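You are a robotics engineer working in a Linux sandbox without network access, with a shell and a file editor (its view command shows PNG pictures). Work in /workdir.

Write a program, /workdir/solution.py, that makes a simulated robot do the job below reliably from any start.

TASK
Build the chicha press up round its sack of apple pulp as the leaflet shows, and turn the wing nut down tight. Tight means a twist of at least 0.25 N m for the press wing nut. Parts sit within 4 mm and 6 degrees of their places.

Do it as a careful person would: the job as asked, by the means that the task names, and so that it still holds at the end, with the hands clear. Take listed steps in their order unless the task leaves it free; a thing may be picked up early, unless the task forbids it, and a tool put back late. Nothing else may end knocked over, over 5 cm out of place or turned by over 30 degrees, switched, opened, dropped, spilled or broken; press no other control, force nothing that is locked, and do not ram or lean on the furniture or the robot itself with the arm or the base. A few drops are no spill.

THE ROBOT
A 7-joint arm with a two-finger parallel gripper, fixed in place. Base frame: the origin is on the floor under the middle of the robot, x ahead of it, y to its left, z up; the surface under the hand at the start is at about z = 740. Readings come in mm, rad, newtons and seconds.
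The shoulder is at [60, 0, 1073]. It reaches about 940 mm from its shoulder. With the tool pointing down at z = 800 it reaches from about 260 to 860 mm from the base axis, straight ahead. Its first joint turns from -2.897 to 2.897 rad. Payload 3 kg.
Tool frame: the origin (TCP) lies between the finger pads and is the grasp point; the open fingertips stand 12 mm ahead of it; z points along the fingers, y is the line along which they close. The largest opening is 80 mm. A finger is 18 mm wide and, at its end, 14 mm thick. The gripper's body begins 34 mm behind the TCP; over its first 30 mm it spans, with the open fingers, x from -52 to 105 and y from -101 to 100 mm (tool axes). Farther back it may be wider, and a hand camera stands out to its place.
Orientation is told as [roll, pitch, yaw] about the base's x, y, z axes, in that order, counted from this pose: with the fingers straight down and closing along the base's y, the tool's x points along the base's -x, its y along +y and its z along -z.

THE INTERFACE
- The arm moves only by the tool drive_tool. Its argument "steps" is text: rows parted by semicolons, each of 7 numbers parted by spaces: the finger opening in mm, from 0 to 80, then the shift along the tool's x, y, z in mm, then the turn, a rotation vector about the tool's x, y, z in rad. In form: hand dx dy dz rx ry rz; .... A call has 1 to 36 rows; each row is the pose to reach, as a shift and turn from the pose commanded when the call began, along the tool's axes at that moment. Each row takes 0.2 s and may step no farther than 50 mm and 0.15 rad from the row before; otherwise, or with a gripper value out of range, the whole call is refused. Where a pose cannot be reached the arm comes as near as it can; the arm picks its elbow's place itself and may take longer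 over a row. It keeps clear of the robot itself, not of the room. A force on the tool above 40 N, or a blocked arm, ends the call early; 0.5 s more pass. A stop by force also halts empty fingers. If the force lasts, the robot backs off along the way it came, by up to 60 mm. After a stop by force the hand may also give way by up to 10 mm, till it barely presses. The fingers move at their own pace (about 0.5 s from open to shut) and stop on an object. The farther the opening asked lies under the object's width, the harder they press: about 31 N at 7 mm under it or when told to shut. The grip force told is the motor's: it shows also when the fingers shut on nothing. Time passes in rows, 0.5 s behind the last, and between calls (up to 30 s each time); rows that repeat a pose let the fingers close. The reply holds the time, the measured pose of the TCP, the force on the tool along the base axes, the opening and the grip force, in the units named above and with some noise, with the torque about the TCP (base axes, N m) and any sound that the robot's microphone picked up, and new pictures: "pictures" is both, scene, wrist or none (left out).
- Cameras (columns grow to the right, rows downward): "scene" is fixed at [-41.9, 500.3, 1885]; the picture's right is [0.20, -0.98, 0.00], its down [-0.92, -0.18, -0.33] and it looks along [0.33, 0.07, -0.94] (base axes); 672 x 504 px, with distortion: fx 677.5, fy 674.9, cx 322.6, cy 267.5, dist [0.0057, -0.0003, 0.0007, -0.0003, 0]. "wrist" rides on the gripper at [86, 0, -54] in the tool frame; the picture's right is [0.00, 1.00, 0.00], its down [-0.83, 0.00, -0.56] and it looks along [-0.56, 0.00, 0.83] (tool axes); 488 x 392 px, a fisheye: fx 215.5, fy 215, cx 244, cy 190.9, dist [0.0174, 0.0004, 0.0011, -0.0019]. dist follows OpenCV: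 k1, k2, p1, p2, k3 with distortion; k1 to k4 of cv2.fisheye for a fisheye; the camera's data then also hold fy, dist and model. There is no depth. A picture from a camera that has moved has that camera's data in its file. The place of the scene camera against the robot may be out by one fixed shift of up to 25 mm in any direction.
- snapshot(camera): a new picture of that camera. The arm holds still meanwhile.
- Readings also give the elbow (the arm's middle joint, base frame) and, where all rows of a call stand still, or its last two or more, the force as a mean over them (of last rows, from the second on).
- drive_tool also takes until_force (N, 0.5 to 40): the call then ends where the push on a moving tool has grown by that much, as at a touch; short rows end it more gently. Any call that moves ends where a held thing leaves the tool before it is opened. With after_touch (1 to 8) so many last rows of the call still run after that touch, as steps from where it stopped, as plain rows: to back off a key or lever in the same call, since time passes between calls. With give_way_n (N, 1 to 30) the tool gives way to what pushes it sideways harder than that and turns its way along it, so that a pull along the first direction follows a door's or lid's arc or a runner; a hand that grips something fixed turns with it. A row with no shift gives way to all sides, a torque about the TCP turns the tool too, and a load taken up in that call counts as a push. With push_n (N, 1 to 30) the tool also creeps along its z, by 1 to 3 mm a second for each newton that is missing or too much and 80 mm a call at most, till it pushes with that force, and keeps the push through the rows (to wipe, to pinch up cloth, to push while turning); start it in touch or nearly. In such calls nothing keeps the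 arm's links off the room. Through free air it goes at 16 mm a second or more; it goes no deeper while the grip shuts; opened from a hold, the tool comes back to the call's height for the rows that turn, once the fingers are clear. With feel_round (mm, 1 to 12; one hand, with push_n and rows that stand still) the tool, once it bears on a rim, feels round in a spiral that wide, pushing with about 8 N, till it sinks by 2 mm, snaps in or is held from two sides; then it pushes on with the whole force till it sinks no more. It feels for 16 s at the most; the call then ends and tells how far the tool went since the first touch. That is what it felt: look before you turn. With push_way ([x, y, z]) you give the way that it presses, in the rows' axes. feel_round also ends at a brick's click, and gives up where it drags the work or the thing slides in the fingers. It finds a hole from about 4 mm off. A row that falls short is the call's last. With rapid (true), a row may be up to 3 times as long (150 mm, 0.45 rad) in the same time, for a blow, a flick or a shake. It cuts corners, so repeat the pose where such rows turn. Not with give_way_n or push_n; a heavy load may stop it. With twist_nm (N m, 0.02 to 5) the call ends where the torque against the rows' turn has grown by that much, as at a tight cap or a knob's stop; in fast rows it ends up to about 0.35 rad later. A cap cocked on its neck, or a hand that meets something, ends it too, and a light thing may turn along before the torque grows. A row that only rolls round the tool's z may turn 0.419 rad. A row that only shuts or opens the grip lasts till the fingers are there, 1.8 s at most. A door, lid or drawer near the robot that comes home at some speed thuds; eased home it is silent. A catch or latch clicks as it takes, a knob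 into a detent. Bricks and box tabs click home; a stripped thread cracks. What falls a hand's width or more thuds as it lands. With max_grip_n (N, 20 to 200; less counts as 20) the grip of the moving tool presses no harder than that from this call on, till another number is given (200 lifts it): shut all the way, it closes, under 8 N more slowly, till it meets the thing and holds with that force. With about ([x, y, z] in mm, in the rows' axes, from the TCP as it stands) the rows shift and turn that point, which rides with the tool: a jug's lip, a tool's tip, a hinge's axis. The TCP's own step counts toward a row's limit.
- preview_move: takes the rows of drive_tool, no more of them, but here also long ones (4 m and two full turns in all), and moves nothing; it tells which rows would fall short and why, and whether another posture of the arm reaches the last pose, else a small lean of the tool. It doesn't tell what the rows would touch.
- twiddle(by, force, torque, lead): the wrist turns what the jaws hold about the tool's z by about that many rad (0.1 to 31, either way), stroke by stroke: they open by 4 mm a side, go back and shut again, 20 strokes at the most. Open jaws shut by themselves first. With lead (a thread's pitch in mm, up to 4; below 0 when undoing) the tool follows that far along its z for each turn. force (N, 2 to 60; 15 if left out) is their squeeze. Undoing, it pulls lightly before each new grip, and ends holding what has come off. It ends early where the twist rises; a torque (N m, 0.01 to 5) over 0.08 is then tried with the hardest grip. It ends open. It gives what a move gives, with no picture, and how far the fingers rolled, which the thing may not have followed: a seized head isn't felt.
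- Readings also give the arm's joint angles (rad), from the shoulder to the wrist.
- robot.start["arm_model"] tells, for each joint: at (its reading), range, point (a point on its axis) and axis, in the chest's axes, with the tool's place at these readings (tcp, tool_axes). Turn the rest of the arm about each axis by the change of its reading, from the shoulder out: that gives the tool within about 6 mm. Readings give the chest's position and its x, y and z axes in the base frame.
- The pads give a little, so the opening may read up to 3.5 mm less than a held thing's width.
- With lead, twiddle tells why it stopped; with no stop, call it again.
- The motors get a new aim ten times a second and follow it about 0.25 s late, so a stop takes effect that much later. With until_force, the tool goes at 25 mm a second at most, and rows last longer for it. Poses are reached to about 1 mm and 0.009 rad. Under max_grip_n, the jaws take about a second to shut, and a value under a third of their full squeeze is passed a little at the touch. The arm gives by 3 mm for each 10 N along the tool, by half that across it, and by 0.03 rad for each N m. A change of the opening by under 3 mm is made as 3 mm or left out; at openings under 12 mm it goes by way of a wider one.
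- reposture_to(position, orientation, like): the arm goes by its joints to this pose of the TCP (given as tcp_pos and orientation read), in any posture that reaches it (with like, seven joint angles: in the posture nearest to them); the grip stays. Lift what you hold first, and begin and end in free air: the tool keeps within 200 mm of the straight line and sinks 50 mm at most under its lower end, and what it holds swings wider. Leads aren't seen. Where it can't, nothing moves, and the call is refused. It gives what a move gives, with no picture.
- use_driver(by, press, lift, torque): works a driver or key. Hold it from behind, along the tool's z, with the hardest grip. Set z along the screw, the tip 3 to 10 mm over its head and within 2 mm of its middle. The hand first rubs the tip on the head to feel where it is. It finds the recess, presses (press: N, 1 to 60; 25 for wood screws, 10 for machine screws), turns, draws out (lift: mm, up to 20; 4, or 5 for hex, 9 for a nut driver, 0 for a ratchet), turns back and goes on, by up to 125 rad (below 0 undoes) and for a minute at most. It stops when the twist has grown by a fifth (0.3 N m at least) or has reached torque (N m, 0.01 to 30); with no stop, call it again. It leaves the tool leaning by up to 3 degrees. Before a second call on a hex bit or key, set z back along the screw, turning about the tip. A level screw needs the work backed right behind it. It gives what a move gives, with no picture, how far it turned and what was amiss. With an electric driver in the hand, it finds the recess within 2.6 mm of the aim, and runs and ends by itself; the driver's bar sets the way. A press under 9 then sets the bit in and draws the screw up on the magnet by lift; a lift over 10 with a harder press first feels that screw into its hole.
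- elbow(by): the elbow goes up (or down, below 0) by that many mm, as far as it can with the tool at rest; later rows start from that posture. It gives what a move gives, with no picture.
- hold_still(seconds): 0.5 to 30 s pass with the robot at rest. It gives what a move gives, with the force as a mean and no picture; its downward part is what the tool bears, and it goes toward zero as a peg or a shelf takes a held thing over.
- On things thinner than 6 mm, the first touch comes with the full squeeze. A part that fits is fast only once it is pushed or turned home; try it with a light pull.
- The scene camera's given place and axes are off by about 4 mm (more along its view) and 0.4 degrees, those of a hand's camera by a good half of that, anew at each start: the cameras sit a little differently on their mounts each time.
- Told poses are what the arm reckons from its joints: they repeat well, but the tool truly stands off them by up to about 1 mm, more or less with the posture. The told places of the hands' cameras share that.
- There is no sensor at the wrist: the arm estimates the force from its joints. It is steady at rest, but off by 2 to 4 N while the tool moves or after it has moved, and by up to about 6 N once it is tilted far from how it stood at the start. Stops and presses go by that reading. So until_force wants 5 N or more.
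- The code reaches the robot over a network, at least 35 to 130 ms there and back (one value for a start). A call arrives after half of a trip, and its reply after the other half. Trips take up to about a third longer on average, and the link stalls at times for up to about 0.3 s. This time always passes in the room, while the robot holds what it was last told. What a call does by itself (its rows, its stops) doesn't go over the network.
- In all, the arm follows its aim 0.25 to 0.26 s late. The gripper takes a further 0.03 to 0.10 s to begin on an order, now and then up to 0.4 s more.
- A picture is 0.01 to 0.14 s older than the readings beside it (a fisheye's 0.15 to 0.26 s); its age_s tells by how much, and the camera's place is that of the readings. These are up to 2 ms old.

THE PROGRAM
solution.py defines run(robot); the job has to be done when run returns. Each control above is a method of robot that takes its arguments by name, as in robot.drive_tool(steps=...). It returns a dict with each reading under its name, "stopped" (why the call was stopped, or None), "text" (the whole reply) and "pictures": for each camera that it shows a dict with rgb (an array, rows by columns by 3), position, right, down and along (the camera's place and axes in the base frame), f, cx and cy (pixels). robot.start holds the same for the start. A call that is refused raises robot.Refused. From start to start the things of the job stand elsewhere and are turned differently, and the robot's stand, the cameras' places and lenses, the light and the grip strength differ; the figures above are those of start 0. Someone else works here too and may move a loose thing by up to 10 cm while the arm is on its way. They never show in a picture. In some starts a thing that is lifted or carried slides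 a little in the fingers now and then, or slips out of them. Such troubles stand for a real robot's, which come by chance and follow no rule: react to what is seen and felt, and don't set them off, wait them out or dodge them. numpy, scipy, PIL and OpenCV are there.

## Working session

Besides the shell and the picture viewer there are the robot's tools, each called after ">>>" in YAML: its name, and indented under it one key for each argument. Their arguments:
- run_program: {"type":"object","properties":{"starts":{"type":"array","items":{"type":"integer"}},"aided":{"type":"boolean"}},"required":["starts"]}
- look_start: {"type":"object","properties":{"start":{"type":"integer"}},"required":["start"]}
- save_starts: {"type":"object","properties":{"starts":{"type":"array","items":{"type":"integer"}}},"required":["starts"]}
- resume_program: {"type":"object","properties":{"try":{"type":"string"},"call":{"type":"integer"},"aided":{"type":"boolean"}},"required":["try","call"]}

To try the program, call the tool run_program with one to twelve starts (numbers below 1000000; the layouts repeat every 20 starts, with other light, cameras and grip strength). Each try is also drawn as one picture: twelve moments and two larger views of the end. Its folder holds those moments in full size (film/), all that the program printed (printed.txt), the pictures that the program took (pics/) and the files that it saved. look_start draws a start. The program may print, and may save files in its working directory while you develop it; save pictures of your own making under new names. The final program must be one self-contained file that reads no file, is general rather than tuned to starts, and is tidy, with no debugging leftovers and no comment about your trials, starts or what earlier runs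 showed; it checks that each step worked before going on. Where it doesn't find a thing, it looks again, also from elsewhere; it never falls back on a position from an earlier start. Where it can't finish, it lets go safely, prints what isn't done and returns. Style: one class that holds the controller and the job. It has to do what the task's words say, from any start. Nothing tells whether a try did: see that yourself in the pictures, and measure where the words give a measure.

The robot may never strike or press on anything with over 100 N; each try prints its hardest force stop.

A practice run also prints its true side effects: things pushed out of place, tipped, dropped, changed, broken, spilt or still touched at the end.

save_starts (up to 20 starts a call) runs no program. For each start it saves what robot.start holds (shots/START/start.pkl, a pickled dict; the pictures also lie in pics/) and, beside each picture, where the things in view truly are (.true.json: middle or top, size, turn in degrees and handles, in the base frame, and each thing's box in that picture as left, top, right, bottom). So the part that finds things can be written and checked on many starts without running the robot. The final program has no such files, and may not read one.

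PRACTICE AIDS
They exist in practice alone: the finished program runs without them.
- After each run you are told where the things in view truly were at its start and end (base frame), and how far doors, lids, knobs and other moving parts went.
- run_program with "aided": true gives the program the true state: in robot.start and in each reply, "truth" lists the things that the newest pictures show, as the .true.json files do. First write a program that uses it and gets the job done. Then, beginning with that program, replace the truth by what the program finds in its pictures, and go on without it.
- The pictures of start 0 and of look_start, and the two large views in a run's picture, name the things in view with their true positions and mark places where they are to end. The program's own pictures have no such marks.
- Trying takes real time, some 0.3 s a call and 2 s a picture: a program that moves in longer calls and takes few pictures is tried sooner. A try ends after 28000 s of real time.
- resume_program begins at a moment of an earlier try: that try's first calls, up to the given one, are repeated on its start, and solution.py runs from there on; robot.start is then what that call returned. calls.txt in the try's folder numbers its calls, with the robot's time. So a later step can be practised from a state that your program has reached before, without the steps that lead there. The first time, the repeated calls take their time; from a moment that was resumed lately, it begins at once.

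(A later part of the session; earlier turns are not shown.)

```bash
cd /workdir && cat src/20_vision.py src/30_search.py
```

```text
    # ------------------------------------------------------------------ pictures

    def make_view(self, picture, tool=None):
        """A picture made ready for fitting: colour classes and the directions of its edges."""
        rgb = np.asarray(picture['rgb'], np.uint8)
        view = Record(told=camera_pose(picture), rgb=rgb, tool=tool,
                      focal=np.array([picture['f'], picture.get('fy', picture['f'])]), opening=self.opening,
                      centre=np.array([picture['cx'], picture['cy']]), dist=np.array(picture.get('dist', [0] * 5)),
                      fisheye=picture.get('model') == 'fisheye')
        soft = np.log(cv2.GaussianBlur(rgb.astype(np.float32), (0, 0), 0.7) + 12)
        dx, dy = (cv2.Sobel(soft, cv2.CV_32F, *d, scale=0.125) for d in ((1, 0), (0, 1)))
        tensor = cv2.GaussianBlur(np.dstack([(dx * dx - dy * dy).sum(2), 2 * (dx * dy).sum(2),
                                             (dx * dx + dy * dy).sum(2)]), (0, 0), 0.8)
        view.depth = np.broadcast_to(np.uint16(FAR), rgb.shape[:2])
        view.flow = (127 * tensor[..., :2] / (tensor[..., 2:] + 0.035 ** 2)).astype(np.int8)
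        self.update_view(view)
        return view

    def aim(self, views):
        """Corrects the told poses of the hand camera by its calibration."""
        for view in views:
            view.axes, view.position = view.told[0].T, view.told[1]
            if view.tool is not None:
                view.position = view.position + self.mount[:3] @ view.axes
                view.axes = turn(self.mount[3:]).T @ view.axes

    def update_view(self, view):
        """Applies the camera's calibration and white balance, and masks the hand."""
        self.aim([view])
        tint = self.tints(view) - self.white
        chroma = tint.sum(2)
        hue = tint[..., 1] / np.maximum(chroma, 1e-3)
        view.colours = (np.select([hue > 0.5, hue > 0.2], [WOOD, BROWN], RED) * (chroma > 0.27)).astype(np.uint8)
        view.blind = np.zeros(chroma.shape, np.uint8)
        if view.tool is not None:
            rows, columns = np.indices(chroma.shape)
            view.blind[np.hypot(columns - view.centre[0], rows - view.centre[1]) > 236] = 1
            for s in hand_solids(view.opening)[:6]:
                corners = np.array(list(itertools.product(*zip(s.low - 0.5, s.high + 0.5))))
                pixels = self.project(view, corners @ view.tool[0].T + view.tool[1])
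                cv2.fillConvexPoly(view.blind, cv2.convexHull(np.rint(pixels).astype(np.int32)), 1)
            body = np.c_[np.full(15, 19.0), np.linspace(-101, 101, 15), np.full(15, -32.0)]
            rim = np.vstack([self.project(view, body @ view.tool[0].T + view.tool[1]), [[600, 500], [-100, 500]]])
            cv2.fillPoly(view.blind, [np.rint(rim).astype(np.int32)], 1)
        view.blind[:2] = view.blind[-2:] = view.blind[:, :2] = view.blind[:, -2:] = 1

    @staticmethod
    def tints(view):
        """Log ratios of red to green and of green to blue."""
        return -np.diff(np.log(cv2.GaussianBlur(view.rgb.astype(np.float32), (0, 0), 0.8) + 4), axis=2)

    @staticmethod
    def project(view, points):
        q = (points - view.position) @ view.axes.T
        k = view.dist
        if view.fisheye:
            r = np.hypot(q[..., 0], q[..., 1]) + 1e-9
            angle = np.arctan2(r, q[..., 2])
            square = np.minimum(angle * angle, 2.5)
            scale = angle * (1 + square * (k[0] + square * (k[1] + square * (k[2] + square * k[3])))) / r
        else:
            scale = 1 / np.maximum(q[..., 2], 1.0)
            scale = scale * (1 + k[0] * (q[..., 0] ** 2 + q[..., 1] ** 2) * scale ** 2)
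        return q[..., :2] * scale[..., None] * view.focal + view.centre

    @staticmethod
    def pixel_index(view, pixels):
        height, width = view.blind.shape
        return (np.clip(pixels[..., 1] + 0.5, 0, height - 1).astype(int),
                np.clip(pixels[..., 0] + 0.5, 0, width - 1).astype(int))

    @staticmethod
    def depths(view, rays, things):
        """How far rays from the camera go till they meet one of these things."""
        depths = np.full(rays.shape[:-1], np.inf)
        for thing in things:
            axes, origin = thing.pose
            offset = origin - view.position
            near = offset @ offset - (rays @ offset) ** 2 < thing.shape.size ** 2
            if near.any():
                local = rays[near] @ axes
                depths[near] = np.min([depths[near]] + [ray_to(s, -offset @ axes, local) for s in thing.shape.bulk], 0)
        return depths

    def hidden(self, view, points, things):
        rays = points - view.position
        return self.depths(view, unit(rays), things) < np.linalg.norm(rays, axis=-1) - 1.5

    @staticmethod
    def rays(view, pixels):
        """The directions in which the hand camera sees these pixels."""
        flat = (pixels - view.centre) / view.focal
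        angle = np.linalg.norm(flat, axis=-1, keepdims=True)
        angle = angle / (1 + view.dist[0] * angle ** 2)
        return np.concatenate([unit(flat) * np.sin(angle), np.cos(angle)], -1) @ view.axes

    def shade(self, views):
        """Gives each view a depth picture of the things that are known."""
        for view in views:
            height, width = view.blind.shape
            rays = self.rays(view, np.dstack(np.meshgrid(np.arange(0.5, width, 2), np.arange(0.5, height, 2))))
            depth = cv2.erode(np.minimum(self.depths(view, rays, self.things), FAR).astype(np.uint16), np.ones((2, 2)))
            view.depth = cv2.resize(depth, (width, height), interpolation=cv2.INTER_NEAREST)

    def nearest_views(self, views, point, count):
        """The views that show a point best."""
        shown = [v for v in views if not v.blind[self.pixel_index(v, self.project(v, point))]]
        return sorted(shown, key=lambda v: np.linalg.norm(v.position - point))[:count]

    def colour_share(self, views, points, colour, fresh=False):
        """For each point, the share of the views in which it has this colour; fresh leaves known things out."""
        votes, weights = np.zeros(points.shape[:-1]), np.zeros(points.shape[:-1])
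        for view in views:
            index = self.pixel_index(view, self.project(view, points))
            distance, depth = np.linalg.norm(points - view.position, axis=-1), view.depth[index]
            right = view.colours[index] == colour
            weight = (view.blind[index] == 0) * (distance < depth + 4) * np.clip(2.5 - distance / 260, 0.02, 1)
            if fresh:
                weight *= np.where(right & (depth < FAR), 0.1, 1)
            votes += weight * right
            weights += weight
        return votes / np.maximum(weights, 0.7 if len(views) > 1 else 0.01)

    # ------------------------------------------------------------------ fitting shapes

    def edge_samples(self, view, edges, axes, origins):
        """Where edges show for one pose or many: points, pixels, unit normals and weights."""
        eye = np.einsum('...ij,...i->...j', axes, view.position - origins)
        first, second = (eye @ n.T > (n * edges[:, :3]).sum(1) for n in (edges[:, 6:9], edges[:, 9:12]))
        weights = np.where(first ^ second, 1.0, 0.5 * (first & (edges[:, 12] == 0)))
        back = np.swapaxes(axes, -1, -2)
        points = edges[:, :3] @ back + origins[..., None, :]
        pixels = self.project(view, points)
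        along = self.project(view, points + edges[:, 3:6] @ back) - pixels
        length = np.hypot(along[..., 0], along[..., 1]) + 1e-9
        scale = view.focal[0] / np.linalg.norm(origins - view.position, axis=-1)[..., None]
        weights = weights * np.minimum(length / scale, 1) * (view.blind[self.pixel_index(view, pixels)] == 0)
        return points, pixels, along[..., ::-1] * [-1, 1] / length[..., None], weights

    def edge_match(self, view, pixels, normals):
        """1 where the picture has an edge across the normal, -1 where it has one along it."""
        flow = view.flow[self.pixel_index(view, pixels)]
        u, v = normals[..., 0], normals[..., 1]
        return (flow[..., 0] * (u * u - v * v) + flow[..., 1] * (2 * u * v)) / 127

    def rate_poses(self, kind, axes, origins, views, samples):
        """How well each of many poses matches the edges in the views."""
        edges = self.shapes[kind].edges
        edges = edges[edges[:, 12] == 0][:samples].astype(np.float32)
        reach = 480 + self.shapes[kind].size
        totals, weights = np.zeros(len(origins)), np.full(len(origins), 0.4 * len(edges))
        for view in views:
            nearness = np.clip((reach - np.linalg.norm(origins - view.position, axis=1)) / 120, 0, 1)
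            near = np.flatnonzero(nearness * (view.blind[self.pixel_index(view, self.project(view, origins))] == 0))
            for batch in np.array_split(near, 1 + len(near) * len(edges) // 30000):
                points, pixels, normals, shown = self.edge_samples(view, edges, axes[batch], origins[batch])
                shown *= np.linalg.norm(points - view.position, axis=-1) < view.depth[self.pixel_index(view, pixels)] + 8
                totals[batch] += nearness[batch] * (shown * self.edge_match(view, pixels, normals)).sum(1)
                weights[batch] += nearness[batch] * shown.sum(1)
        return totals / weights

    def visible_edges(self, view, thing):
        points, pixels, normals, weights = self.edge_samples(view, thing.shape.edges, *thing.pose)
        seen = weights > 0.15
        seen[seen] = ~self.hidden(view, points[seen], [thing] + [t for t in self.things if t is not thing])
        return points[seen], pixels[seen], normals[seen], weights[seen]

    def match(self, thing, views):
        """How well a thing's edges and colour show where it is thought to be, and how much of it is in view."""
        total = weight = coloured = faces = 0.0
        skin = thing.shape.skin[:150]
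        points, outward = skin[:, :3] @ thing.pose[0].T + thing.pose[1], skin[:, 3:] @ thing.pose[0].T
        for view in views:
            _, pixels, normals, weights = self.visible_edges(view, thing)
            total += weights @ self.edge_match(view, pixels, normals)
            weight += weights.sum()
            index = self.pixel_index(view, self.project(view, points))
            facing = np.maximum((unit(view.position - points) * outward).sum(1), 0) * (view.blind[index] == 0)
            facing *= ~self.hidden(view, points, [thing] + [t for t in self.things if t is not thing])
            coloured += facing @ (view.colours[index] == thing.shape.colour)
            faces += facing.sum()
        return Record(edges=total / (weight + 2), colour=coloured / (faces + 1e-6), amount=weight)

    @staticmethod
    def find_edges(view, pixels, normals, reach):
        """The offset, in pixels along each normal, of the likeliest edge, and that edge's strength."""
        steps = np.arange(-reach - 1.5, reach + 1.6, 0.5)
        spots = pixels[:, None] + steps[:, None] * normals[:, None]
        image, side = view.rgb.astype(np.float32), (normals[:, ::-1] * [-1, 1])[:, None]
        profile = sum(cv2.remap(image, (spots + k * side).astype(np.float32), None, cv2.INTER_CUBIC,
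                                borderMode=cv2.BORDER_REPLICATE) for k in (-1.2, 0, 1.2)) / 3
        slope = np.linalg.norm(profile[:, 2:] - profile[:, :-2], axis=2)
        before, here, after = slope[:, :-2], slope[:, 1:-1], slope[:, 2:]
        contrast = here / (profile[:, 2:-2].mean(2) + 25) * (here >= before) * (here > after)
        merit = np.sqrt(np.minimum(contrast, 0.5)) * np.exp(-(steps[2:-2] / reach) ** 2)
        best = np.arange(len(pixels)), merit.argmax(1)
        fine = 0.25 * (before - after)[best] / np.minimum((before - 2 * here + after)[best], -1e-6)
        return steps[2:-2][best[1]] + np.clip(fine, -0.3, 0.3), contrast[best]

    def finger_edges(self, view):
        edges = np.array([edge for a, b in FINGER_EDGES for edge in line(a, b, X, X, 2)])
        ends = np.array([edges[:, :3], edges[:, :3] + edges[:, 3:6]]) + view.opening / 2 * Y
        points, ahead = np.hstack([ends, ends * (1, -1, 1)]) @ view.tool[0].T + view.tool[1]
        pixels = self.project(view, points)
        return points, pixels, unit(self.project(view, ahead) - pixels)[:, ::-1] * [-1, 1], np.full(len(points), 0.5)

    def edge_equations(self, view, samples, reach, pivot):
        """Linear equations for a thing's shift and turn, and for those of the camera on its mount."""
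        points, pixels, normals, weights = samples
        if not len(points):
            return np.zeros((0, 12)), np.zeros(0), np.zeros(0)
        offsets, contrast = self.find_edges(view, pixels, normals, reach)
        slope = np.stack([((self.project(view, points + 0.1 * e) - pixels) * normals).sum(1) for e in (X, Y, Z)], 1) * 10
        rows = np.hstack([slope, np.cross(points - pivot, slope),
                          -slope @ view.axes.T, -np.cross(points - view.position, slope) @ view.axes.T])
        return rows, offsets, weights * np.clip(contrast / 0.08 - 0.4, 0, 1)

    def fit(self, thing, views, slack=FLAT, reaches=(4, 3, 2, 1.5, 1.5), frame=None):
        """Moves a thing onto its edges in the views; slack is how far it may be off, along and about a frame."""
        axes, pivot = frame or (np.eye(3), self.middle(thing))
        basis, moved = np.kron(np.eye(2), axes) * slack, np.zeros(6)
        for reach in reaches:
            equations = [self.edge_equations(view, self.visible_edges(view, thing), reach, pivot) for view in views]
            rows, offsets, weights = map(np.concatenate, zip(*equations))
            step = solve(rows[:, :6] @ basis, offsets, weights, reach, np.full(6, 0.5), moved)
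            moved += step
            shift, spin = np.split(basis @ step, 2)
            thing.pose = turn(spin) @ thing.pose[0], turn(spin) @ (thing.pose[1] - pivot) + pivot + shift

    def hunt(self, thing, views, slack, frame=None):
        """Fits a thing that may be far off, starting from many poses about its own, and gives its rating."""
        axes, pivot = frame or (np.eye(3), self.middle(thing))
        first, tries = thing.pose, []
        for k in range(30):
            shift, spin = np.split(np.kron(np.eye(2), axes) @ (self.random.normal(size=6) * slack * np.sqrt(k / 10)), 2)
            thing.pose = compose((turn(spin), pivot + shift), shifted(first, -pivot))
            self.fit(thing, views, slack, (12, 8, 5, 3, 2, 1.5) if k else (5, 3, 2, 1.5), frame)
            tries.append((self.rating(thing, views) + 0.05 * (k == 0), -k, thing.pose))
        thing.pose = max(tries)[2]
        return self.rating(thing, views)

    def fit_mount(self, views):
        """Fits the hand camera's place on its mount to the fingers and the press; tells how well both then match."""
        press, prior = self.press, np.r_[0.01, 0.01, 10, (0.5 / MOUNT) ** 2]
        for reach in (8, 6, 5, 4, 3, 3, 2, 2, 1.5):
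            self.aim(views)
            equations = []
            for view in views:
< truncated lines 249-284 >
...:
        """Points at height zero that cover a disc."""
        ticks = np.arange(-(radius // step), radius // step + 1) * step
        offsets = np.array([(x, y, 0.0) for x in ticks for y in ticks if x * x + y * y <= radius * radius])
        return offsets + np.array([centre[0], centre[1], 0.0])

    # ------------------------------------------------------------------ finding things

    def spot_press(self, views, cells):
        """The likeliest of these places for the red pan with its sack, and how well it fits."""
        cells = cells[self.colour_share(views, cells + SACK_TOP * Z, WOOD) > 0.3]
        if not len(cells):
            return 0.0, None
        ring = turn(np.outer(np.arange(16) * np.pi / 8, Z)) @ X
        pan, sack, beyond = (self.colour_share(views, cells[:, None] + radius * ring + height * Z, colour).mean(1)
                             for radius, height, colour in ((92, 62, RED), (36, SACK_TOP, WOOD), (118, 68, RED)))
        scores = (pan - beyond) * sack
        return scores.max(), cells[scores > scores.max() - 0.03].mean(0)

    def find_press(self, views, guess):
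        score, origin = self.spot_press(views, self.grid(guess, 200, 6) + TABLE * Z)
        if score < 0.25:
            return None
        views = self.nearest_views(views, origin + SACK_TOP * Z, 8)
        press = self.thing('press', (np.eye(3), origin))
        spins = turn(np.outer(np.radians(np.arange(0, 360, 1.5)), Z))
        feet = np.array([turn(a * Z) @ (r, y, h) for a, h in zip(np.radians([60, 180, 300, 0]), (6, 6, 6, 48))
                         for r in (112, 120) for y in (-8, 8)])
        for reaches in ((6, 4, 3), (3, 2, 1.5)):
            self.fit(press, views, FLAT * [1, 1, 0, 0, 0, 0], reaches)
            scores = self.rate_poses('press', spins, np.tile(press.pose[1], (len(spins), 1)), views, 600)
            scores += 0.3 * self.colour_share(views, feet @ spins.transpose(0, 2, 1) + press.pose[1], RED).mean(1)
            press.pose = spins[scores.argmax()], press.pose[1]
        self.fit(press, views, FLAT, (2, 1.5))
        return press if self.match(press, views).edges > 0.3 else None

    def loose_colour(self, views, colour, centre, radius, heights, step=5):
        """Points above the table that show a colour which no known thing accounts for."""
        cells = self.grid(centre, radius, step) + TABLE * Z
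        found = []
        for height in heights:
            points = cells + height * Z
            points = points[self.colour_share(views, points, colour, fresh=True) > 0.65]
            if colour == BROWN:
                points = points[self.colour_share(views, points + (110 - height) * Z, BROWN) < 0.6]
            found.append(points)
        return np.vstack(found)

    def colour_rating(self, kind, axes, origins, views):
        skin = self.shapes[kind].skin[:12]
        points = (skin[:, :3] - 2.5 * skin[:, 3:]) @ axes.transpose(0, 2, 1) + origins[:, None]
        return self.colour_share(views, points, self.shapes[kind].colour).mean(1)

    def resting_poses(self, kind, rest, views, centre, radius):
        """Many poses in which a thing might rest on the table in this way."""
        form = self.shapes[kind]
        heights = form.cloud @ rest[2]
        spins = turn(np.outer(np.arange(0, form.period if rest[2, 2] > 0.5 else 2 * np.pi, 9 / form.span), Z)) @ rest
        if form.colour is None:
            spins = turn(np.outer(np.radians(np.arange(-15, 16, 2.5)), Z)) @ self.press.pose[0]
            cells = self.grid(centre, radius, 9) + TABLE * Z
            cells = cells[(cells - self.press.pose[1]) @ self.press.pose[0][:, 0] < -100]
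        elif form.colour == NEUTRAL:
            cells = self.grid(centre, radius, 4 + form.span // 60) + TABLE * Z
        else:
            cells = self.loose_colour(views, form.colour, centre, radius, [form.middle @ rest[2] - heights.min()])
        origins = (cells[:, None] - spins @ form.middle).reshape(-1, 3)
        origins[:, 2] = TABLE - heights.min()
        return np.tile(spins, (len(cells), 1, 1)), origins

    def edge_votes(self, view, colour):
        """A picture that is 1 on edges beside this colour, 0 on the edges of known things, and -1 elsewhere."""
        soft = cv2.GaussianBlur((np.log(view.rgb + 12.0) * 80 - 195).astype(np.uint8), (0, 0), 0.7)
        edges = cv2.dilate(cv2.Canny(soft, 22, 44, L2gradient=True), cv2.getStructuringElement(cv2.MORPH_CROSS, (3, 3)))
        beside = cv2.dilate((view.colours == colour).astype(np.uint8), np.ones((5, 5)))
        known = view.blind.copy()
        for thing in self.things:
            points, pixels, normals, _ = self.visible_edges(view, thing)
            half = normals[:, ::-1] * [-1, 1] * 5 * view.focal[0] / np.linalg.norm(points - view.position, axis=1)[:, None]
            for start, end in zip(*np.rint([pixels - half, pixels + half]).astype(int).tolist()):
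                cv2.line(known, start, end, 1, 3)
        return np.where(known, 0, np.where(edges * beside, 1, -1)).astype(np.int8)

    def loose_edges(self, views, colour, centre, radius):
        """Points and tangents of the edges in space that most views agree on, and no known thing accounts for."""
        cells = self.grid(centre, radius, 2.5)
        over_press = cells[self.from_press(cells) < 140]
        points = np.vstack([(cells if height < 90 else over_press) + (TABLE + height) * Z
                            for height in np.arange(3, SPINDLE_TOP + 20, 2.5)]).astype(np.float32)
        votes, planes = np.zeros((len(views), len(points)), np.int8), []
        for view, vote in zip(views, votes):
            picture = self.edge_votes(view, colour)
            for batch in np.array_split(np.arange(len(points)), 20):
                index = self.pixel_index(view, self.project(view, points[batch]))
                vote[batch] = picture[index] * (np.linalg.norm(points[batch] - view.position, axis=1) < view.depth[index] + 2)
        kept = ((votes > 0).sum(0) >= 3) & (votes.sum(0) >= 2)
        points, votes = points[kept], votes[:, kept]
        for view, vote in zip(views, votes):
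            pixels = self.project(view, points)
            flow = view.flow[self.pixel_index(view, pixels)].astype(float)
            angle = np.arctan2(flow[:, 1], flow[:, 0]) / 2
            ahead = self.rays(view, pixels + np.c_[-np.sin(angle), np.cos(angle)])
            planes.append(unit(np.cross(ahead, self.rays(view, pixels))) * (vote[:, None] > 0))
        spreads, axes = np.linalg.eigh(np.einsum('vni,vnj->nij', planes, planes))
        kept = (spreads[:, 0] < 0.008 * ((votes > 0).sum(0) - 2)) & (spreads[:, 1] > 0.06)
        return np.repeat(np.hstack([points, axes[:, :, 0]])[kept], votes.sum(0)[kept] - 1, 0)

    def strewn_poses(self, kind, views, centre, radius):
        """Many poses of any turn that have one of a thing's edges on a loose edge in space."""
        form = self.shapes[kind]
        anchors = self.loose_edges(views, form.colour, centre, radius)
        count = 40000 if len(anchors) else 0
        anchors, edges = self.random.choice(anchors, count), self.random.choice(form.edges[form.edges[:, 12] == 0], count)
        along = anchors[:, 3:] * self.random.choice((-1, 1), (count, 1))
        across = unit(np.cross(along, self.random.normal(size=(count, 3))))
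        own = np.stack([edges[:, 3:6], edges[:, 6:9], np.cross(edges[:, 3:6], edges[:, 6:9])], 1)
        axes = np.stack([along, across, np.cross(along, across)], 2) @ own
        origins = anchors[:, :3] - np.einsum('nij,nj->ni', axes, edges[:, :3])
        above = (axes[:, 2] @ form.skin[:60, :3].T).min(1) + origins[:, 2] > TABLE - 4
        return axes[above], origins[above]

    def improve(self, kind, axes, origins, views, slack, count):
        """Breeds the best of many poses; gives the best distinct ones."""
        form = self.shapes[kind]
        coloured = form.colour not in (None, NEUTRAL)

        def rate(samples):
            scores = self.rate_poses(kind, axes, origins, views, samples)
            return scores + 0.5 * self.colour_rating(kind, axes, origins, views) if coloured else scores

        def distinct(scores, number):
            marks = np.hstack([origins + axes @ form.middle, abs(axes[:, :, form.long_axis]) * 0.6 * form.span])
            chosen, scores = [], scores.copy()
            while len(chosen) < number and np.isfinite(scores.max()):
                chosen.append(scores.argmax())
                scores[np.linalg.norm(marks - marks[chosen[-1]], axis=1) < 12] = -np.inf
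            return chosen

        first = self.colour_rating(kind, axes, origins, views) if coloured and not slack.all() else rate(14)
        best = np.argsort(-first)[:2500]
        axes, origins = axes[best], origins[best]
        scores = rate(36)
        mask = (slack > 0) * np.repeat([1, 1.5 / form.span], 3)
        rounds = ((4, 50), (3, 35), (2.5, 25), (2, 20), (1.5, 15)) if slack.all() else ((2.5, 25), (1.5, 17))
        for spread, number in rounds:
            best = distinct(scores, number + 2 * count)
            noise = self.random.normal(size=(len(best), 24, 6)) * mask
            if slack.all():
                lengthwise = self.random.normal(size=(len(best), 8, 2, 1)) * [[4], [0.15]]
                noise[:, -8:] = 0.2 * noise[:, -8:] + (lengthwise * axes[best][:, None, None, :, form.long_axis]).reshape(-1, 8, 6)
            noise[:, 0] = 0
            axes = turn(spread * noise[..., 3:].reshape(-1, 3)) @ np.repeat(axes[best], 24, 0)
            origins = (origins[best][:, None] + spread * noise[..., :3]).reshape(-1, 3)
            scores = rate(60)
        return [(axes[k], origins[k]) for k in distinct(scores, 2 * count + 3)]

    def overlaps(self, thing):
        """Whether a thing would lie inside another or in the table."""
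        points = thing.shape.skin[:200, :3] @ thing.pose[0].T + thing.pose[1]
        inside = points[:, 2] < TABLE - 4
        for other in self.things:
            if other is not thing and np.linalg.norm(other.pose[1] - thing.pose[1]) < other.shape.size + thing.shape.size:
                local = (points - other.pose[1]) @ other.pose[0]
                inside |= np.min([gap_to(s, local) for s in other.shape.solids], 0) < (1 if other.kind == thing.kind else -2)
        return inside.mean() > 0.12

    def shows_through(self, thing, views):
        """How plainly the edges of known things show where this one, if it were real, would hide them."""
        total = weight = 0.0
        for view, other in itertools.product(views, self.things):
            points, pixels, normals, weights = self.visible_edges(view, other)
            total += (weights * self.hidden(view, points, [thing])) @ self.edge_match(view, pixels, normals)
            weight += weights @ self.hidden(view, points, [thing])
        return total / (weight + 8)

    def rating(self, thing, views):
        """How sure it is that a thing is where it is thought to be: above 0.4 where it is."""
        match = self.match(thing, views)
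        return match.edges * (min(1, match.colour / 0.7) if thing.shape.colour is not None else 1)

    def finds(self, kind, views, centre, radius, rest):
        """Things of a kind that seem to rest in this way, or to lie anyhow where rest is None."""
        slack = FREE if rest is None else FLAT
        axes, origins = (self.strewn_poses(kind, views, centre, radius) if rest is None else
                         self.resting_poses(kind, rest, views, centre, radius))
        for pose in self.improve(kind, axes, origins, views, slack, self.missing(kind)) if len(axes) else ():
            thing = self.thing(kind, pose)
            near = self.nearest_views(views, self.middle(thing), 6)
            if near and not self.overlaps(thing):
                self.fit(thing, near, slack, (3, 2, 1.5))
                if self.rating(thing, near) > 0.25:
                    self.refit(thing, near)
                    thing.score = self.rating(thing, near)
                    yield thing

    def search(self, kind, views, centre, radius, rests, guesses=(), sure=0.4):
        """Adds the missing things of a kind that show in one of these rests, or as guessed; the surest come first."""
        if not self.missing(kind):
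            return
        self.shade(views)
        finds = [thing for rest in rests for thing in self.finds(kind, views, centre, radius, rest)]
        for thing in sorted(finds + [t for t in guesses if t.kind == kind], key=lambda thing: -thing.score):
            near = self.nearest_views(views, self.middle(thing), 6)
            if self.missing(kind) and thing.score * self.exposure(thing, near) > sure and self.is_real(thing, near):
                self.things.append(thing)
                if not self.lies_flat(thing):
                    thing.score = self.hunt(thing, near, FREE)

    def exposure(self, thing, views):
        """1 where enough of a thing's edges are in view to trust its rating, down to 0 where none are."""
        return min(1, self.match(thing, views).amount / (0.9 * len(thing.shape.edges)))

    def is_real(self, thing, views):
        """Whether a thing has room, rests on something, and hides what lies behind it."""
        gap = min(self.clearance(thing.shape, thing.pose, self.cloud([thing])), self.points_on(thing)[:, 2].min() - TABLE)
        return gap < 7 and not self.overlaps(thing) and self.shows_through(thing, views) < thing.score - 0.12

    def refit(self, thing, views):
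        """Fits a thing with all its freedoms; one that rests flat on the table is kept flat."""
        if thing.kind in ('leaflet', 'rack'):
            return self.fit(thing, views, FLAT, (3, 2, 1.5))
        starts, tries = [thing.pose], []
        if thing.kind == 'stave':
            starts.append(shifted(thing.pose, 11 * Z))
        if thing.shape.mirror:
            starts.append(compose(thing.pose, (turn(np.pi * Y), 2 * thing.shape.mirror * Z)))
        for pose in starts:
            thing.pose = pose
            self.fit(thing, views, FREE, (3, 2, 1.5))
            self.lay_down(thing, views)
            doubt = 0.04 * self.overturned(thing) + 0.2 * self.overlaps(thing)
            tries.append((self.rating(thing, views) - doubt, -len(tries), thing.pose))
        thing.pose = max(tries)[2]

    def lay_down(self, thing, views):
        """Sets a thing flat on the table where it nearly is so."""
        axes, origin = thing.pose
        up = np.round(axes[2]) * (abs(axes[2]) > np.cos(0.08))
        bottom = (thing.shape.cloud @ up).min()
        if up.any() and abs(self.middle(thing)[2] - thing.shape.middle @ up + bottom - TABLE) < 4.5:
            thing.pose = turn(np.cross(axes @ up, Z)) @ axes, np.r_[origin[:2], TABLE - bottom]
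            self.fit(thing, views, FLAT, (2, 1.5))

    @staticmethod
    def middle(thing):
        return thing.pose[0] @ thing.shape.middle + thing.pose[1]

    def missing(self, kind):
        return max(0, STOCK[kind] - sum(t.kind == kind for t in self.things))
```

```bash
cd /workdir && cat src/40_plan.py src/45_survey.py
```

```text
    # ------------------------------------------------------------------ planning

    def lay_out(self):
        """Where the parts go, in the leaflet's order."""
        def place(kind, angle, at, outward, way, leeway, drops=(0,)):
            facing = self.press.pose[0] @ turn(angle * Z)
            return Place(kind, [(facing, self.press.pose[1] + facing @ at)], way, leeway, facing @ outward, drops)
        halves = -np.pi / 2, np.pi / 2
        wings = heading(self.press.pose[1] - self.shoulder) - heading(self.press.pose[0][:, 0]) + 1.2
        return [
            *(place('stave', k * np.pi / 5 + np.pi / 2, (0, -POCKET_RADIUS, POCKET_FLOOR + STAVE_LENGTH / 2), -Y,
                    [(50, 42), (3, 40), (0, 28)], 18, (0, *np.arange(7, 16, 1.2))) for k in (-2, -3, -4, 5, 4, -1, 0, 1, 2, 3)),
            place('hoop', 0, (0, 0, HOOP_SEAT), X, [(0, 25)], 11, (1, 3, 6, 8)),
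            *(place('plate', a, (0, 0, SACK_TOP), Y, [(8, 60), (1, 52)], 6) for a in halves),
            *(place('block', a, (21, 0, NOTCH_FLOOR + 22.5), X, [(6, 20), (0, 15)], 3.5) for a in halves),
            place('washer', 0, (0, 0, WASHER_TOP - 6), X, [(0, SPINDLE_TOP - WASHER_TOP + 19)], 20),
            place('nut', wings, (0, 0, THREAD_START), X, [(0, 19)], 4)]

    def reach_table(self, kind, options, poses, levelling=0.0):
        """The tool poses of these grasps on a part in these poses, with a first cost for each.

        With levelling, the hand is held more level by that angle, and the part turns as the fingers shut.
        """
        symmetry = self.grasps[kind][1]
        part_axes = np.concatenate([axes @ symmetry for axes, _ in poses])
        part_origins = np.repeat([origin for _, origin in poses], len(symmetry), 0)
        axes = part_axes @ np.array([g.pose[0] for g in options])[:, None]
        points = np.einsum('sij,gj->gsi', part_axes, [g.pose[1] for g in options]) + part_origins
        if levelling:
            slopes = np.clip(np.arcsin(0.999 * axes[..., 2, 1:2]), -levelling, levelling)
            axes = turn((slopes * unit(np.cross(Z, axes[..., 1]))).reshape(-1, 3)).reshape(axes.shape) @ axes
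        tilt = np.arccos(np.clip(-axes[..., 2, 2], -1, 1))
        usable = (tilt < 1.15) & (abs(axes[..., 2, 1]) < 0.8)
        lowest = points[..., 2] + TIP * axes[..., 2, 2] - 9 * abs(axes[..., 2, 0]) - TABLE
        body = (axes[usable][:, 2] @ corners(hand_solids(0)[6:]).T).min(1) + points[usable][:, 2] + 2 - TABLE
        lowest[usable] = np.minimum(lowest[usable], body)
        usable &= lowest > -15
        costs = np.full(tilt.shape, np.inf)
        costs[usable] = 4 * tilt[usable] ** 2 + np.max([self.posture(axes[usable], points[usable] + rise * Z).strain
                                                        for rise in (0, 80)], 0)
        return Record(axes=axes, points=points, costs=costs, lowest=lowest, options=options,
                      part_axes=part_axes, part_origins=part_origins)

    @staticmethod
    def above(pose, rise):
        """A tool pose raised, at first along the steepest way that open fingers come off a part."""
        closing = pose[0][:, 1]
        return shifted(pose, min(rise, 28) * unit(Z - closing[2] * closing) + max(rise - 28, 0) * Z)

    def tightness(self, pose, opening, cloud, ease=0.0):
        """The cost of the gaps that the hand keeps at a pose and on its way up from there."""
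        cloud = cloud[((cloud - pose[1]) ** 2 @ (1, 1, 1) < 420 ** 2) & (cloud[:, 2] > pose[1][2] - 100)]
        least = np.inf
        for rises in ((0,), (12, 28, 50, 80)):
            swept = np.vstack([cloud + pose[1] - self.above(pose, rise)[1] for rise in rises])
            least = np.minimum(least, self.room(pose, opening, swept))
            if least[0] < 0.75 - ease or least[1] < 2 - ease:
                return np.inf
        fingers, hand = least
        return 0.4 * max(0, 4 - fingers) + 3 * max(0, 0.75 - fingers) + 0.3 * (max(0, 9 - hand) + max(0, 5.5 - hand))

    def blindness(self, tool, part, pose):
        """The share of a part, in this pose, that other things hide from the hand camera."""
        points = part.shape.skin[:16, :3] @ pose[0].T + pose[1]
        camera = Record(position=compose(tool, self.lens)[1])
        return self.hidden(camera, points, [t for t in self.things if t is not part]).mean()

    def wariness(self, tool):
        """The cost of a tool pose near those at which something went wrong."""
        return 4 * sum(np.linalg.norm(at - tool[1]) < 40 and (axes * tool[0]).sum() > 2.97 for axes, at in self.mishaps)

    def best_stance(self, part, table, index, cloud, spreads, drops, limit, ease=0.0):
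        """The cheapest way to have the hand at one grasp of a part: tool pose, part pose, opening and drop."""
        best, width = Record(cost=np.inf), table.options[index].width
        for k in np.argsort(table.costs[index]):
            tool, pose = (table.axes[index, k], table.points[index, k]), (table.part_axes[k], table.part_origins[k])
            if table.costs[index, k] >= min(best.cost, limit):
                break
            if table.lowest[index, k] + max(drops) < 1.5 - ease:
                continue
            least = table.costs[index, k] + self.wariness(tool)
            least += 8 * self.blindness(shifted(tool, 25 * Z), part, shifted(pose, 25 * Z)) ** 2
            for rank, opening in enumerate(np.minimum(np.add(width, spreads), 80)):
                for drop in drops[::-1]:
                    cost = least + 0.8 * rank + 0.02 * drop ** 2
                    if cost < min(best.cost, limit):
                        cost += self.tightness(shifted(tool, drop * Z), opening, cloud, ease)
                    if cost < min(best.cost, limit):
                        best = Record(cost=cost, tool=tool, part=pose, opening=opening, drop=drop)
                    if cost == np.inf:
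                        break
        return best

    def plans(self, part, places, levelling=0.0):
        """The cheapest way to take a part to each of these places in turn, where there is one."""
        grips = self.grasps[part.kind][0]
        pick, others = self.reach_table(part.kind, grips, [part.pose], levelling), self.cloud([part])
        everything = np.vstack([others, self.points_on(part) - Z])
        costs, starts = np.array([g.cost for g in grips]) + pick.costs.min(1), {}
        for place in places:
            indices, best, limit = np.flatnonzero(costs < place.limit), None, place.limit
            if not len(indices):
                continue
            put = self.reach_table(part.kind, [grips[k] for k in indices], place.poses)
            for bound, row, k in sorted(zip(costs[indices] + put.costs.min(1), itertools.count(), indices)):
                if bound >= limit:
                    break
                if k not in starts:
                    starts[k] = self.best_stance(part, pick, k, everything, (26, 18) if levelling else (13, 7), (0,), 2 * AWKWARD)
                    costs[k] = grips[k].cost + starts[k].cost
                end = self.best_stance(part, put, row, others, place.spreads, place.drops, limit - costs[k])
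                if costs[k] + end.cost < limit:
                    limit = costs[k] + end.cost
                    best = Record(part=part, place=place, grasp=grips[k], start=starts[k], end=end, cost=limit)
            if best:
                yield best

    def stance_with_held(self, place):
        """How to have the held part at a place, as it now sits in the fingers; None where that can't be done."""
        part, grasp = self.held.part, Record(pose=inverse(self.held.pose), width=self.held.width)
        table = self.reach_table(part.kind, [grasp], place.poses)
        end = self.best_stance(part, table, 0, self.cloud(), place.spreads, place.drops, 2 * AWKWARD, 1.5)
        return end if np.isfinite(end.cost) else None

    def points_on(self, thing):
        return thing.shape.cloud @ thing.pose[0].T + thing.pose[1]

    def from_press(self, points):
        return np.linalg.norm((points - self.press.pose[1])[..., :2], axis=-1)

    def lying_on(self, part):
        """The loose parts that lie on this one or over it."""
        found = []
        for other in self.loose_parts():
            if other is not part and np.linalg.norm(other.pose[1] - part.pose[1]) < 200:
                local = (self.points_on(other)[:, None] - np.outer(np.arange(8, 60, 6), Z) - part.pose[1]) @ part.pose[0]
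                if min(gap_to(s, local).min() for s in part.shape.solids) < -1.4 and self.middle(other)[2] > self.middle(part)[2]:
                    found.append(other)
        return found

    def comfort(self, points, cloud):
        """How good points on the table are for taking a part there: in easy reach, and clear of tall things and nooks."""
        tall = cKDTree(cloud[cloud[:, 2] > TABLE + 60, :2]).query(points[..., :2])[0]
        radius = np.linalg.norm(points[..., :2] - self.shoulder[:2], axis=-1)
        nooks = sum(np.maximum(60 - np.linalg.norm((points - nook)[..., :2], axis=-1), 0) for nook in self.nooks)
        return 0.5 * (np.minimum(tall, 190) - nooks) - 0.4 * np.maximum(abs(radius - 525) - 60, 0)

    def open_spots(self, part):
        """A few points on the table, among those seen to bear things, where a part can be taken with ease."""
        hull = cv2.convexHull(np.array(self.seen_on_table, np.float32))
        cells = self.grid(self.press.pose[1], 600, 20)
        cells = cells[[cv2.pointPolygonTest(hull, (x, y), True) > 10 for x, y, _ in cells]]
        cloud = self.cloud([part])
        room = cKDTree(cloud[:, :2]).query(cells[:, :2])[0] - part.shape.span
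        merit = (2 * np.minimum(room, 40) + self.comfort(cells, cloud)
                 - 0.03 * np.linalg.norm(cells[:, :2] - part.pose[1][:2], axis=1))
        spots = []
        while len(spots) < 3 and np.isfinite(merit).any():
            spots.append(cells[merit.argmax()])
            merit[(np.linalg.norm(cells - spots[-1], axis=1) < 110) | (room < 10)] = -np.inf
        return spots

    @staticmethod
    def on_table(part, spot, turns):
        """Poses of a part, turned in these ways, that touch the table with its middle over a spot."""
        return [(axes, np.r_[(spot - axes @ part.shape.middle)[:2], TABLE - (part.shape.cloud @ axes[2]).min()]) for axes in turns]

    def stands(self, part):
        """Whether a part is the right way up."""
        return (part.pose[0] @ self.grasps[part.kind][1])[:, 2, 2].max() > 0.95

    def parkings(self, part, place, rests=None):
        """Ways to set a part down in the open, those first from which it is easiest to bring to its place."""
        now = abs(part.pose[0][2]).argmax()
        rests = sorted(rests or part.shape.rests, key=lambda rest: (rest[2, 2] < 0.5, abs(rest[2]).argmax() == now))
        for rest, spot in itertools.product(rests, self.open_spots(part)):
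            spin = heading(spot - self.shoulder)
            if rest[2, 2] > 0.5:
                spin += heading(place.poses[0][0][:, 0]) - heading(place.poses[0][1] - self.shoulder)
            else:
                spin -= heading(rest[:, part.shape.long_axis])
            for spins in ([spin], spin + np.arange(1, 12) * np.pi / 6):
                poses = self.on_table(part, spot, turn(np.outer(spins, Z)) @ rest)
                yield Place(part.kind, poses, [(0, 15)], 4, limit=2 * AWKWARD)

    def tippings(self, part, tilts=(20, 40, 55, 70, 90, 120, 150, 180)):
        """Ways to set a part down tilted, so that it tips over by itself; the most upright ones come first."""
        spins, spots = turn(np.outer(np.arange(8) * np.pi / 4, Z)), self.open_spots(part)[:2]
        ways = [X] if part.kind in ('hoop', 'washer') else [X, Y, -X, -Y]
        for tilt, spot in itertools.product(np.radians(tilts), spots):
            poses = self.on_table(part, spot, np.concatenate([spins @ turn(tilt * way) for way in ways]))
            yield Place(part.kind, poses, [(0, 25)], 20, spreads=(45, 25, 10), limit=2.5 * AWKWARD, tilted=True)

    def helps(self, part, pose, place):
        """Whether a part in this pose would be out of the way, fit to go to its place, or at least to be stood up."""
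        if part.kind != place.kind:
            return True
        before, part.pose = part.pose, pose
        stands = () if self.stands(part) else self.parkings(part, place, part.shape.rests[:1])
        found = any(self.plans(part, itertools.chain([place], stands)))
        part.pose = before
        return found

    def moves(self, parts, place):
        """Plans that bring one of these parts to a place, then those that bring one to where it is easier to take."""
        for part in parts:
            if part.kind == place.kind:
                yield from self.plans(part, [place])
        for levelling, part in itertools.product((0, 0.35), parts):
            for plan in self.plans(part, self.parkings(part, place), levelling):
                if self.helps(part, plan.end.part, place):
                    yield plan
        for tilts in ((20, 40, 55, 70), (90, 120, 150, 180)):
            for part, levelling in itertools.product(parts, (0, 0.35)):
                yield from self.plans(part, self.tippings(part, tilts), levelling)

    def pushes(self, part):
        """Shifts by which a part can slide, a short one and the best one each way; those that free it most come first."""
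        others, centre, found = self.cloud([part]), self.middle(part), []
        least = min(6, self.clearance(part.shape, part.pose, others) - 1.5)
        lengthwise = part.pose[0][:, part.shape.long_axis]
        for direction in turn(np.outer(heading(lengthwise) + np.arange(24) * np.pi / 12, Z)) @ X:
            shifts = np.array(list(itertools.takewhile(
                lambda shift: self.clearance(part.shape, shifted(part.pose, shift), others) > least
                and self.from_edge(centre + shift) > min(60, self.from_edge(centre)),
                np.outer(np.arange(10, 111, 10), direction))))[2:]
            if len(shifts):
                gains = 2 * self.comfort(centre + shifts, others) + 0.25 * shifts @ direction
                gains += 15 * abs(direction @ lengthwise) ** 8
                found += [(gains[k], shifts[k]) for k in {0, gains.argmax()}]
        return [shift for _, shift in sorted(found, key=lambda pair: -pair[0])]

    def shove_with(self, part, shift, cloud, angles, high, limit):
        """The push by shut fingers that are leant (two angles) and spun in this way, if it costs less than a limit."""
        body, centre, direction = self.points_on(part), self.middle(part), unit(shift)
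        axes = turn(angles * (1, 1, 0)) @ turn((heading(direction) + angles[2]) * Z) @ DOWN
        bottom, backs = body[:, 2].min(), np.outer(np.arange(0, 130, 5), direction)
        tip = centre[2] if high else bottom + np.clip(0.3 * (centre[2] - bottom), 3, 10)
        point = np.r_[centre[:2], tip + 9 * abs(axes[2, 0]) + 14.5 * abs(axes[2, 1])] - TIP * axes[:, 2]
        local = (body[::3] + backs[:, None] - point) @ axes
        gaps = np.min([gap_to(s, local).min(1) for s in hand_solids(0)[:7]], 0)
        start = axes, point - backs[np.flatnonzero(np.r_[True, gaps[1:-1] < 7])[-1] + 1]
        end = shifted(start, shift + 8 * direction)
        way = [start, end, *(self.above(start, rise) for rise in (20, 50, 80)),
               *((axes, point) for point in between(start[1], end[1], 25))]
        arm = self.posture(*map(np.array, zip(*way)))
        cost = (angles[:2] @ angles[:2] + abs(np.sin(2 * angles[2])) + 3 * high + self.wariness(start)
                + min(arm.strain.max(), 10 + max(arm.reach.max() - 700, 0) / 2))
        least = np.inf
        for pose in way:
            least = np.minimum(least, self.room(pose, 0, cloud))
            total = cost + np.maximum((3.5, 5) - least, 0) @ (3, 2)
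            if total >= limit:
                return None
        return Record(cost=total, part=part, start=start, end=end, shift=shift, angles=angles, high=high)

    def shove_for(self, part, shift):
        """Where the shut fingers start and end to push a part so far; None where there is no room for them."""
        cloud, found = self.cloud([part]), []
        cloud = cloud[np.linalg.norm((cloud - self.middle(part))[:, :2], axis=1) < 450]
        leans = [0 * X] + [tilt * turn(k * np.pi / 4 * Z) @ X for tilt in (0.25, 0.55) for k in range(8)]
        for quarter in range(4):
            best = Record(cost=40)
            for high, lean in itertools.product((0, 1), leans):
                best = self.shove_with(part, shift, cloud, lean + quarter * np.pi / 2 * Z, high, best.cost) or best
            for spread in np.geomspace(0.2, 0.03, 40 * (2 < best.cost < 40)):
                angles = best.angles + spread * self.random.normal(size=3)
                best = self.shove_with(part, shift, cloud, angles, best.high, best.cost) or best
            found.append(best)
        return min((shove for shove in found if shove.cost < 9), key=lambda shove: shove.cost, default=None)

    def plan_shove(self, part, place):
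        """The push that frees a part, or else the one that gives it most room; or None."""
        first = None
        for shove in itertools.islice(filter(None, (self.shove_for(part, shift) for shift in self.pushes(part))), 6):
            if self.helps(part, shifted(part.pose, shove.shift), place):
                return shove
            first = first or shove
        return first

    # ------------------------------------------------------------------ looking round

    def vantage(self, point, spin, height=LOOKOUT):
        """A tool pose with a point in the camera's view, at this height above the table or as near it as there is room."""
        facing, cloud = turn((heading(point - self.shoulder) + spin) * Z), self.cloud()
        for level in TABLE + np.r_[np.arange(height, LOOKOUT, 25), LOOKOUT]:
            ahead = self.lens[1][0] - 0.45 * (level - self.lens[1][2] - point[2])
            pose = facing @ DOWN, np.r_[point[:2], level] + ahead * facing[:, 0]
            pose = self.within_reach(self.to_polar(pose, -spin), 300, 670)
            if min(self.room(pose, 80, cloud)) > 20:
                break
        return pose

    def visit(self, poses):
        """Views from these poses, or from as near to them as the arm gets."""
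        views = []
        for pose in poses:
            with contextlib.suppress(Trouble):
                self.travel(pose, 80)
            views.append(self.look())
        return views

    def circle(self, point, count, height=LOOKOUT):
        """Views of a point from all sides."""
        spins = np.linspace(-1.6, 3.1, count) + self.random.uniform(-0.2, 0.2)
        return self.visit([self.vantage(point, spin, height) for spin in (spins if self.joints[6] > -0.8 else spins[::-1])])

    def locate_press(self):
        """Finds the press, and gives the views that show it."""
        pictures = self.robot.start['pictures']
        views = [self.make_view(pictures['wrist'], self.tool), self.make_view(pictures['scene'])]
        self.balance_white(views[:1], self.tool[1])
        cells = self.grid(self.shoulder, 900, 10) + TABLE * Z
        hints = sorted((self.spot_press([view], cells) for view in views), key=lambda hint: -hint[0])
        ring = [np.r_[self.shoulder[:2], TABLE] + turn(azimuth * Z) @ X * 500 for azimuth in (0, 0.7, 1.4, -0.7, -1.4)]
        for point in [point for score, point in hints if score > 0] + ring:
            views = self.visit([self.vantage(point, 0)])
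            self.balance_white(views, point)
            score, point = self.spot_press(views, self.grid(point, 400, 8) + TABLE * Z)
            if score > 0.25:
                views += self.circle(point + 80 * Z, 6)
                self.balance_white(views, point)
                self.press = self.find_press(views, point)
                if self.press:
                    self.things.append(self.press)
                    return views
        raise Failure('the press was not found')

    def round_press(self):
        """Points just above the table, on a way round the press."""
        spots = [(-120, 230), (-120, 430), (130, 430), (150, 230), (190, 0), (150, -230), (130, -430), (-120, -430), (-120, -230)]
        return np.c_[spots, np.full(len(spots), 30)] @ self.press.pose[0].T + self.press.pose[1]

    def tour(self, twist):
        return self.visit([self.vantage(point, twist * (-1) ** k) for k, point in enumerate(self.round_press())])

    def take_stock(self, views):
        """Finds what lies on the table, with a closer look wherever these views leave doubt."""
        self.review(views)
        for upright, kind in itertools.product((True, False), STOCK):
            rests = self.shapes[kind].rests
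            self.search(kind, views, self.press.pose[1], 600, rests[:1] if upright else rests[1:])
        for thing in [t for t in self.loose_parts() if t.score < 0.6 or not self.lies_flat(t) or self.overturned(t)]:
            if thing.doubtful and self.knows(thing):
                self.inspect(self.middle(thing))
        for point in [*self.unexplained(views), *self.random.permutation(self.round_press())[:3]]:
            if any(self.missing(kind) for kind in self.grasps):
                self.inspect(point, 170)
        self.seen_on_table += [self.middle(t)[:2] for t in self.things if t.kind != 'leaflet']

    def inspect(self, point, radius=130):
        """Takes a close look at a place, and settles what lies there."""
        def is_near(thing):
            return np.linalg.norm((self.middle(thing) - point)[:2]) < 65
        views, guesses = self.circle(point, 4, 150), []
        for thing in filter(is_near, self.loose_parts()):
            self.refit(thing, views)
            thing.score, thing.doubtful = self.rating(thing, views), False
            if thing.score < 0.65 and self.from_press(self.middle(thing)) > 100:
                guesses.append(thing)
                self.forget(thing)
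        self.review(views)
        known = len(self.things)
        for _, kind in itertools.product(range(2), self.grasps):
            self.search(kind, views, point, radius, [*self.shapes[kind].rests, None], guesses, 0.48)
        for thing in self.things[known:]:
            thing.doubtful = not is_near(thing)

    def unexplained(self, views):
        """The middles of the largest patches that have the colour of a missing part."""
        self.shade(views)
        colours = {self.shapes[kind].colour for kind in self.grasps if self.missing(kind)} - {NEUTRAL}
        points = np.vstack([np.zeros((0, 3))] + [self.loose_colour(views, colour, self.press.pose[1], 600, (8, 20, 40), 8)
                                                 for colour in colours])
        points = points[self.from_edge(points) > -30]
        patches = []
        while len(points) and len(patches) < 4:
            members = max(cKDTree(points).query_ball_point(points, 45), key=len)
            if len(members) < 8:
                break
            patches.append(points[members].mean(0))
            points = points[np.linalg.norm(points - patches[-1], axis=1) > 90]
        return patches

    def from_edge(self, points):
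        """How far points lie inside the work area."""
        return (WORK_AREA - abs((points - self.press.pose[1]) @ self.press.pose[0])[..., :2]).min(-1)

    def review(self, views):
        """Forgets the loose parts that these views show to be gone; gives where they were."""
        gone = []
        for thing in self.loose_parts():
            near = [v for v in self.nearest_views(views, self.middle(thing), 4)
                    if np.linalg.norm(v.position - self.middle(thing)) < 450]
            if near and self.is_gone(thing, near):
                gone.append(self.middle(thing))
                self.forget(thing)
        return gone

    def is_gone(self, thing, views):
        if self.match(thing, views).amount < 0.15 * len(thing.shape.edges) or self.rating(thing, views) > 0.25:
            return False
        trial = self.thing(thing.kind, thing.pose)
        self.things, things = [t for t in self.things if t is not thing], self.things
        self.fit(trial, views, FLAT / 4, (3, 2))
        gone, self.things = self.rating(trial, views) < 0.25, things
        return gone

    def knows(self, thing):
        return any(t is thing for t in self.things)

    def forget(self, thing):
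        self.things = [t for t in self.things if t is not thing]

    def loose_parts(self, kind=None):
        return [t for t in self.things if t.kind in ([kind] if kind else self.grasps)
                and not t.place and not (self.held and t is self.held.part)]

    @staticmethod
    def overturned(thing):
        return bool(thing.shape.mirror) and thing.pose[0][2, 2] < 0

    def lies_flat(self, thing):
        heights = thing.shape.cloud @ thing.pose[0][2] + thing.pose[1][2]
        return abs(thing.pose[0][2]).max() > 0.9999 and abs(heights.min() - TABLE) < 0.5
```

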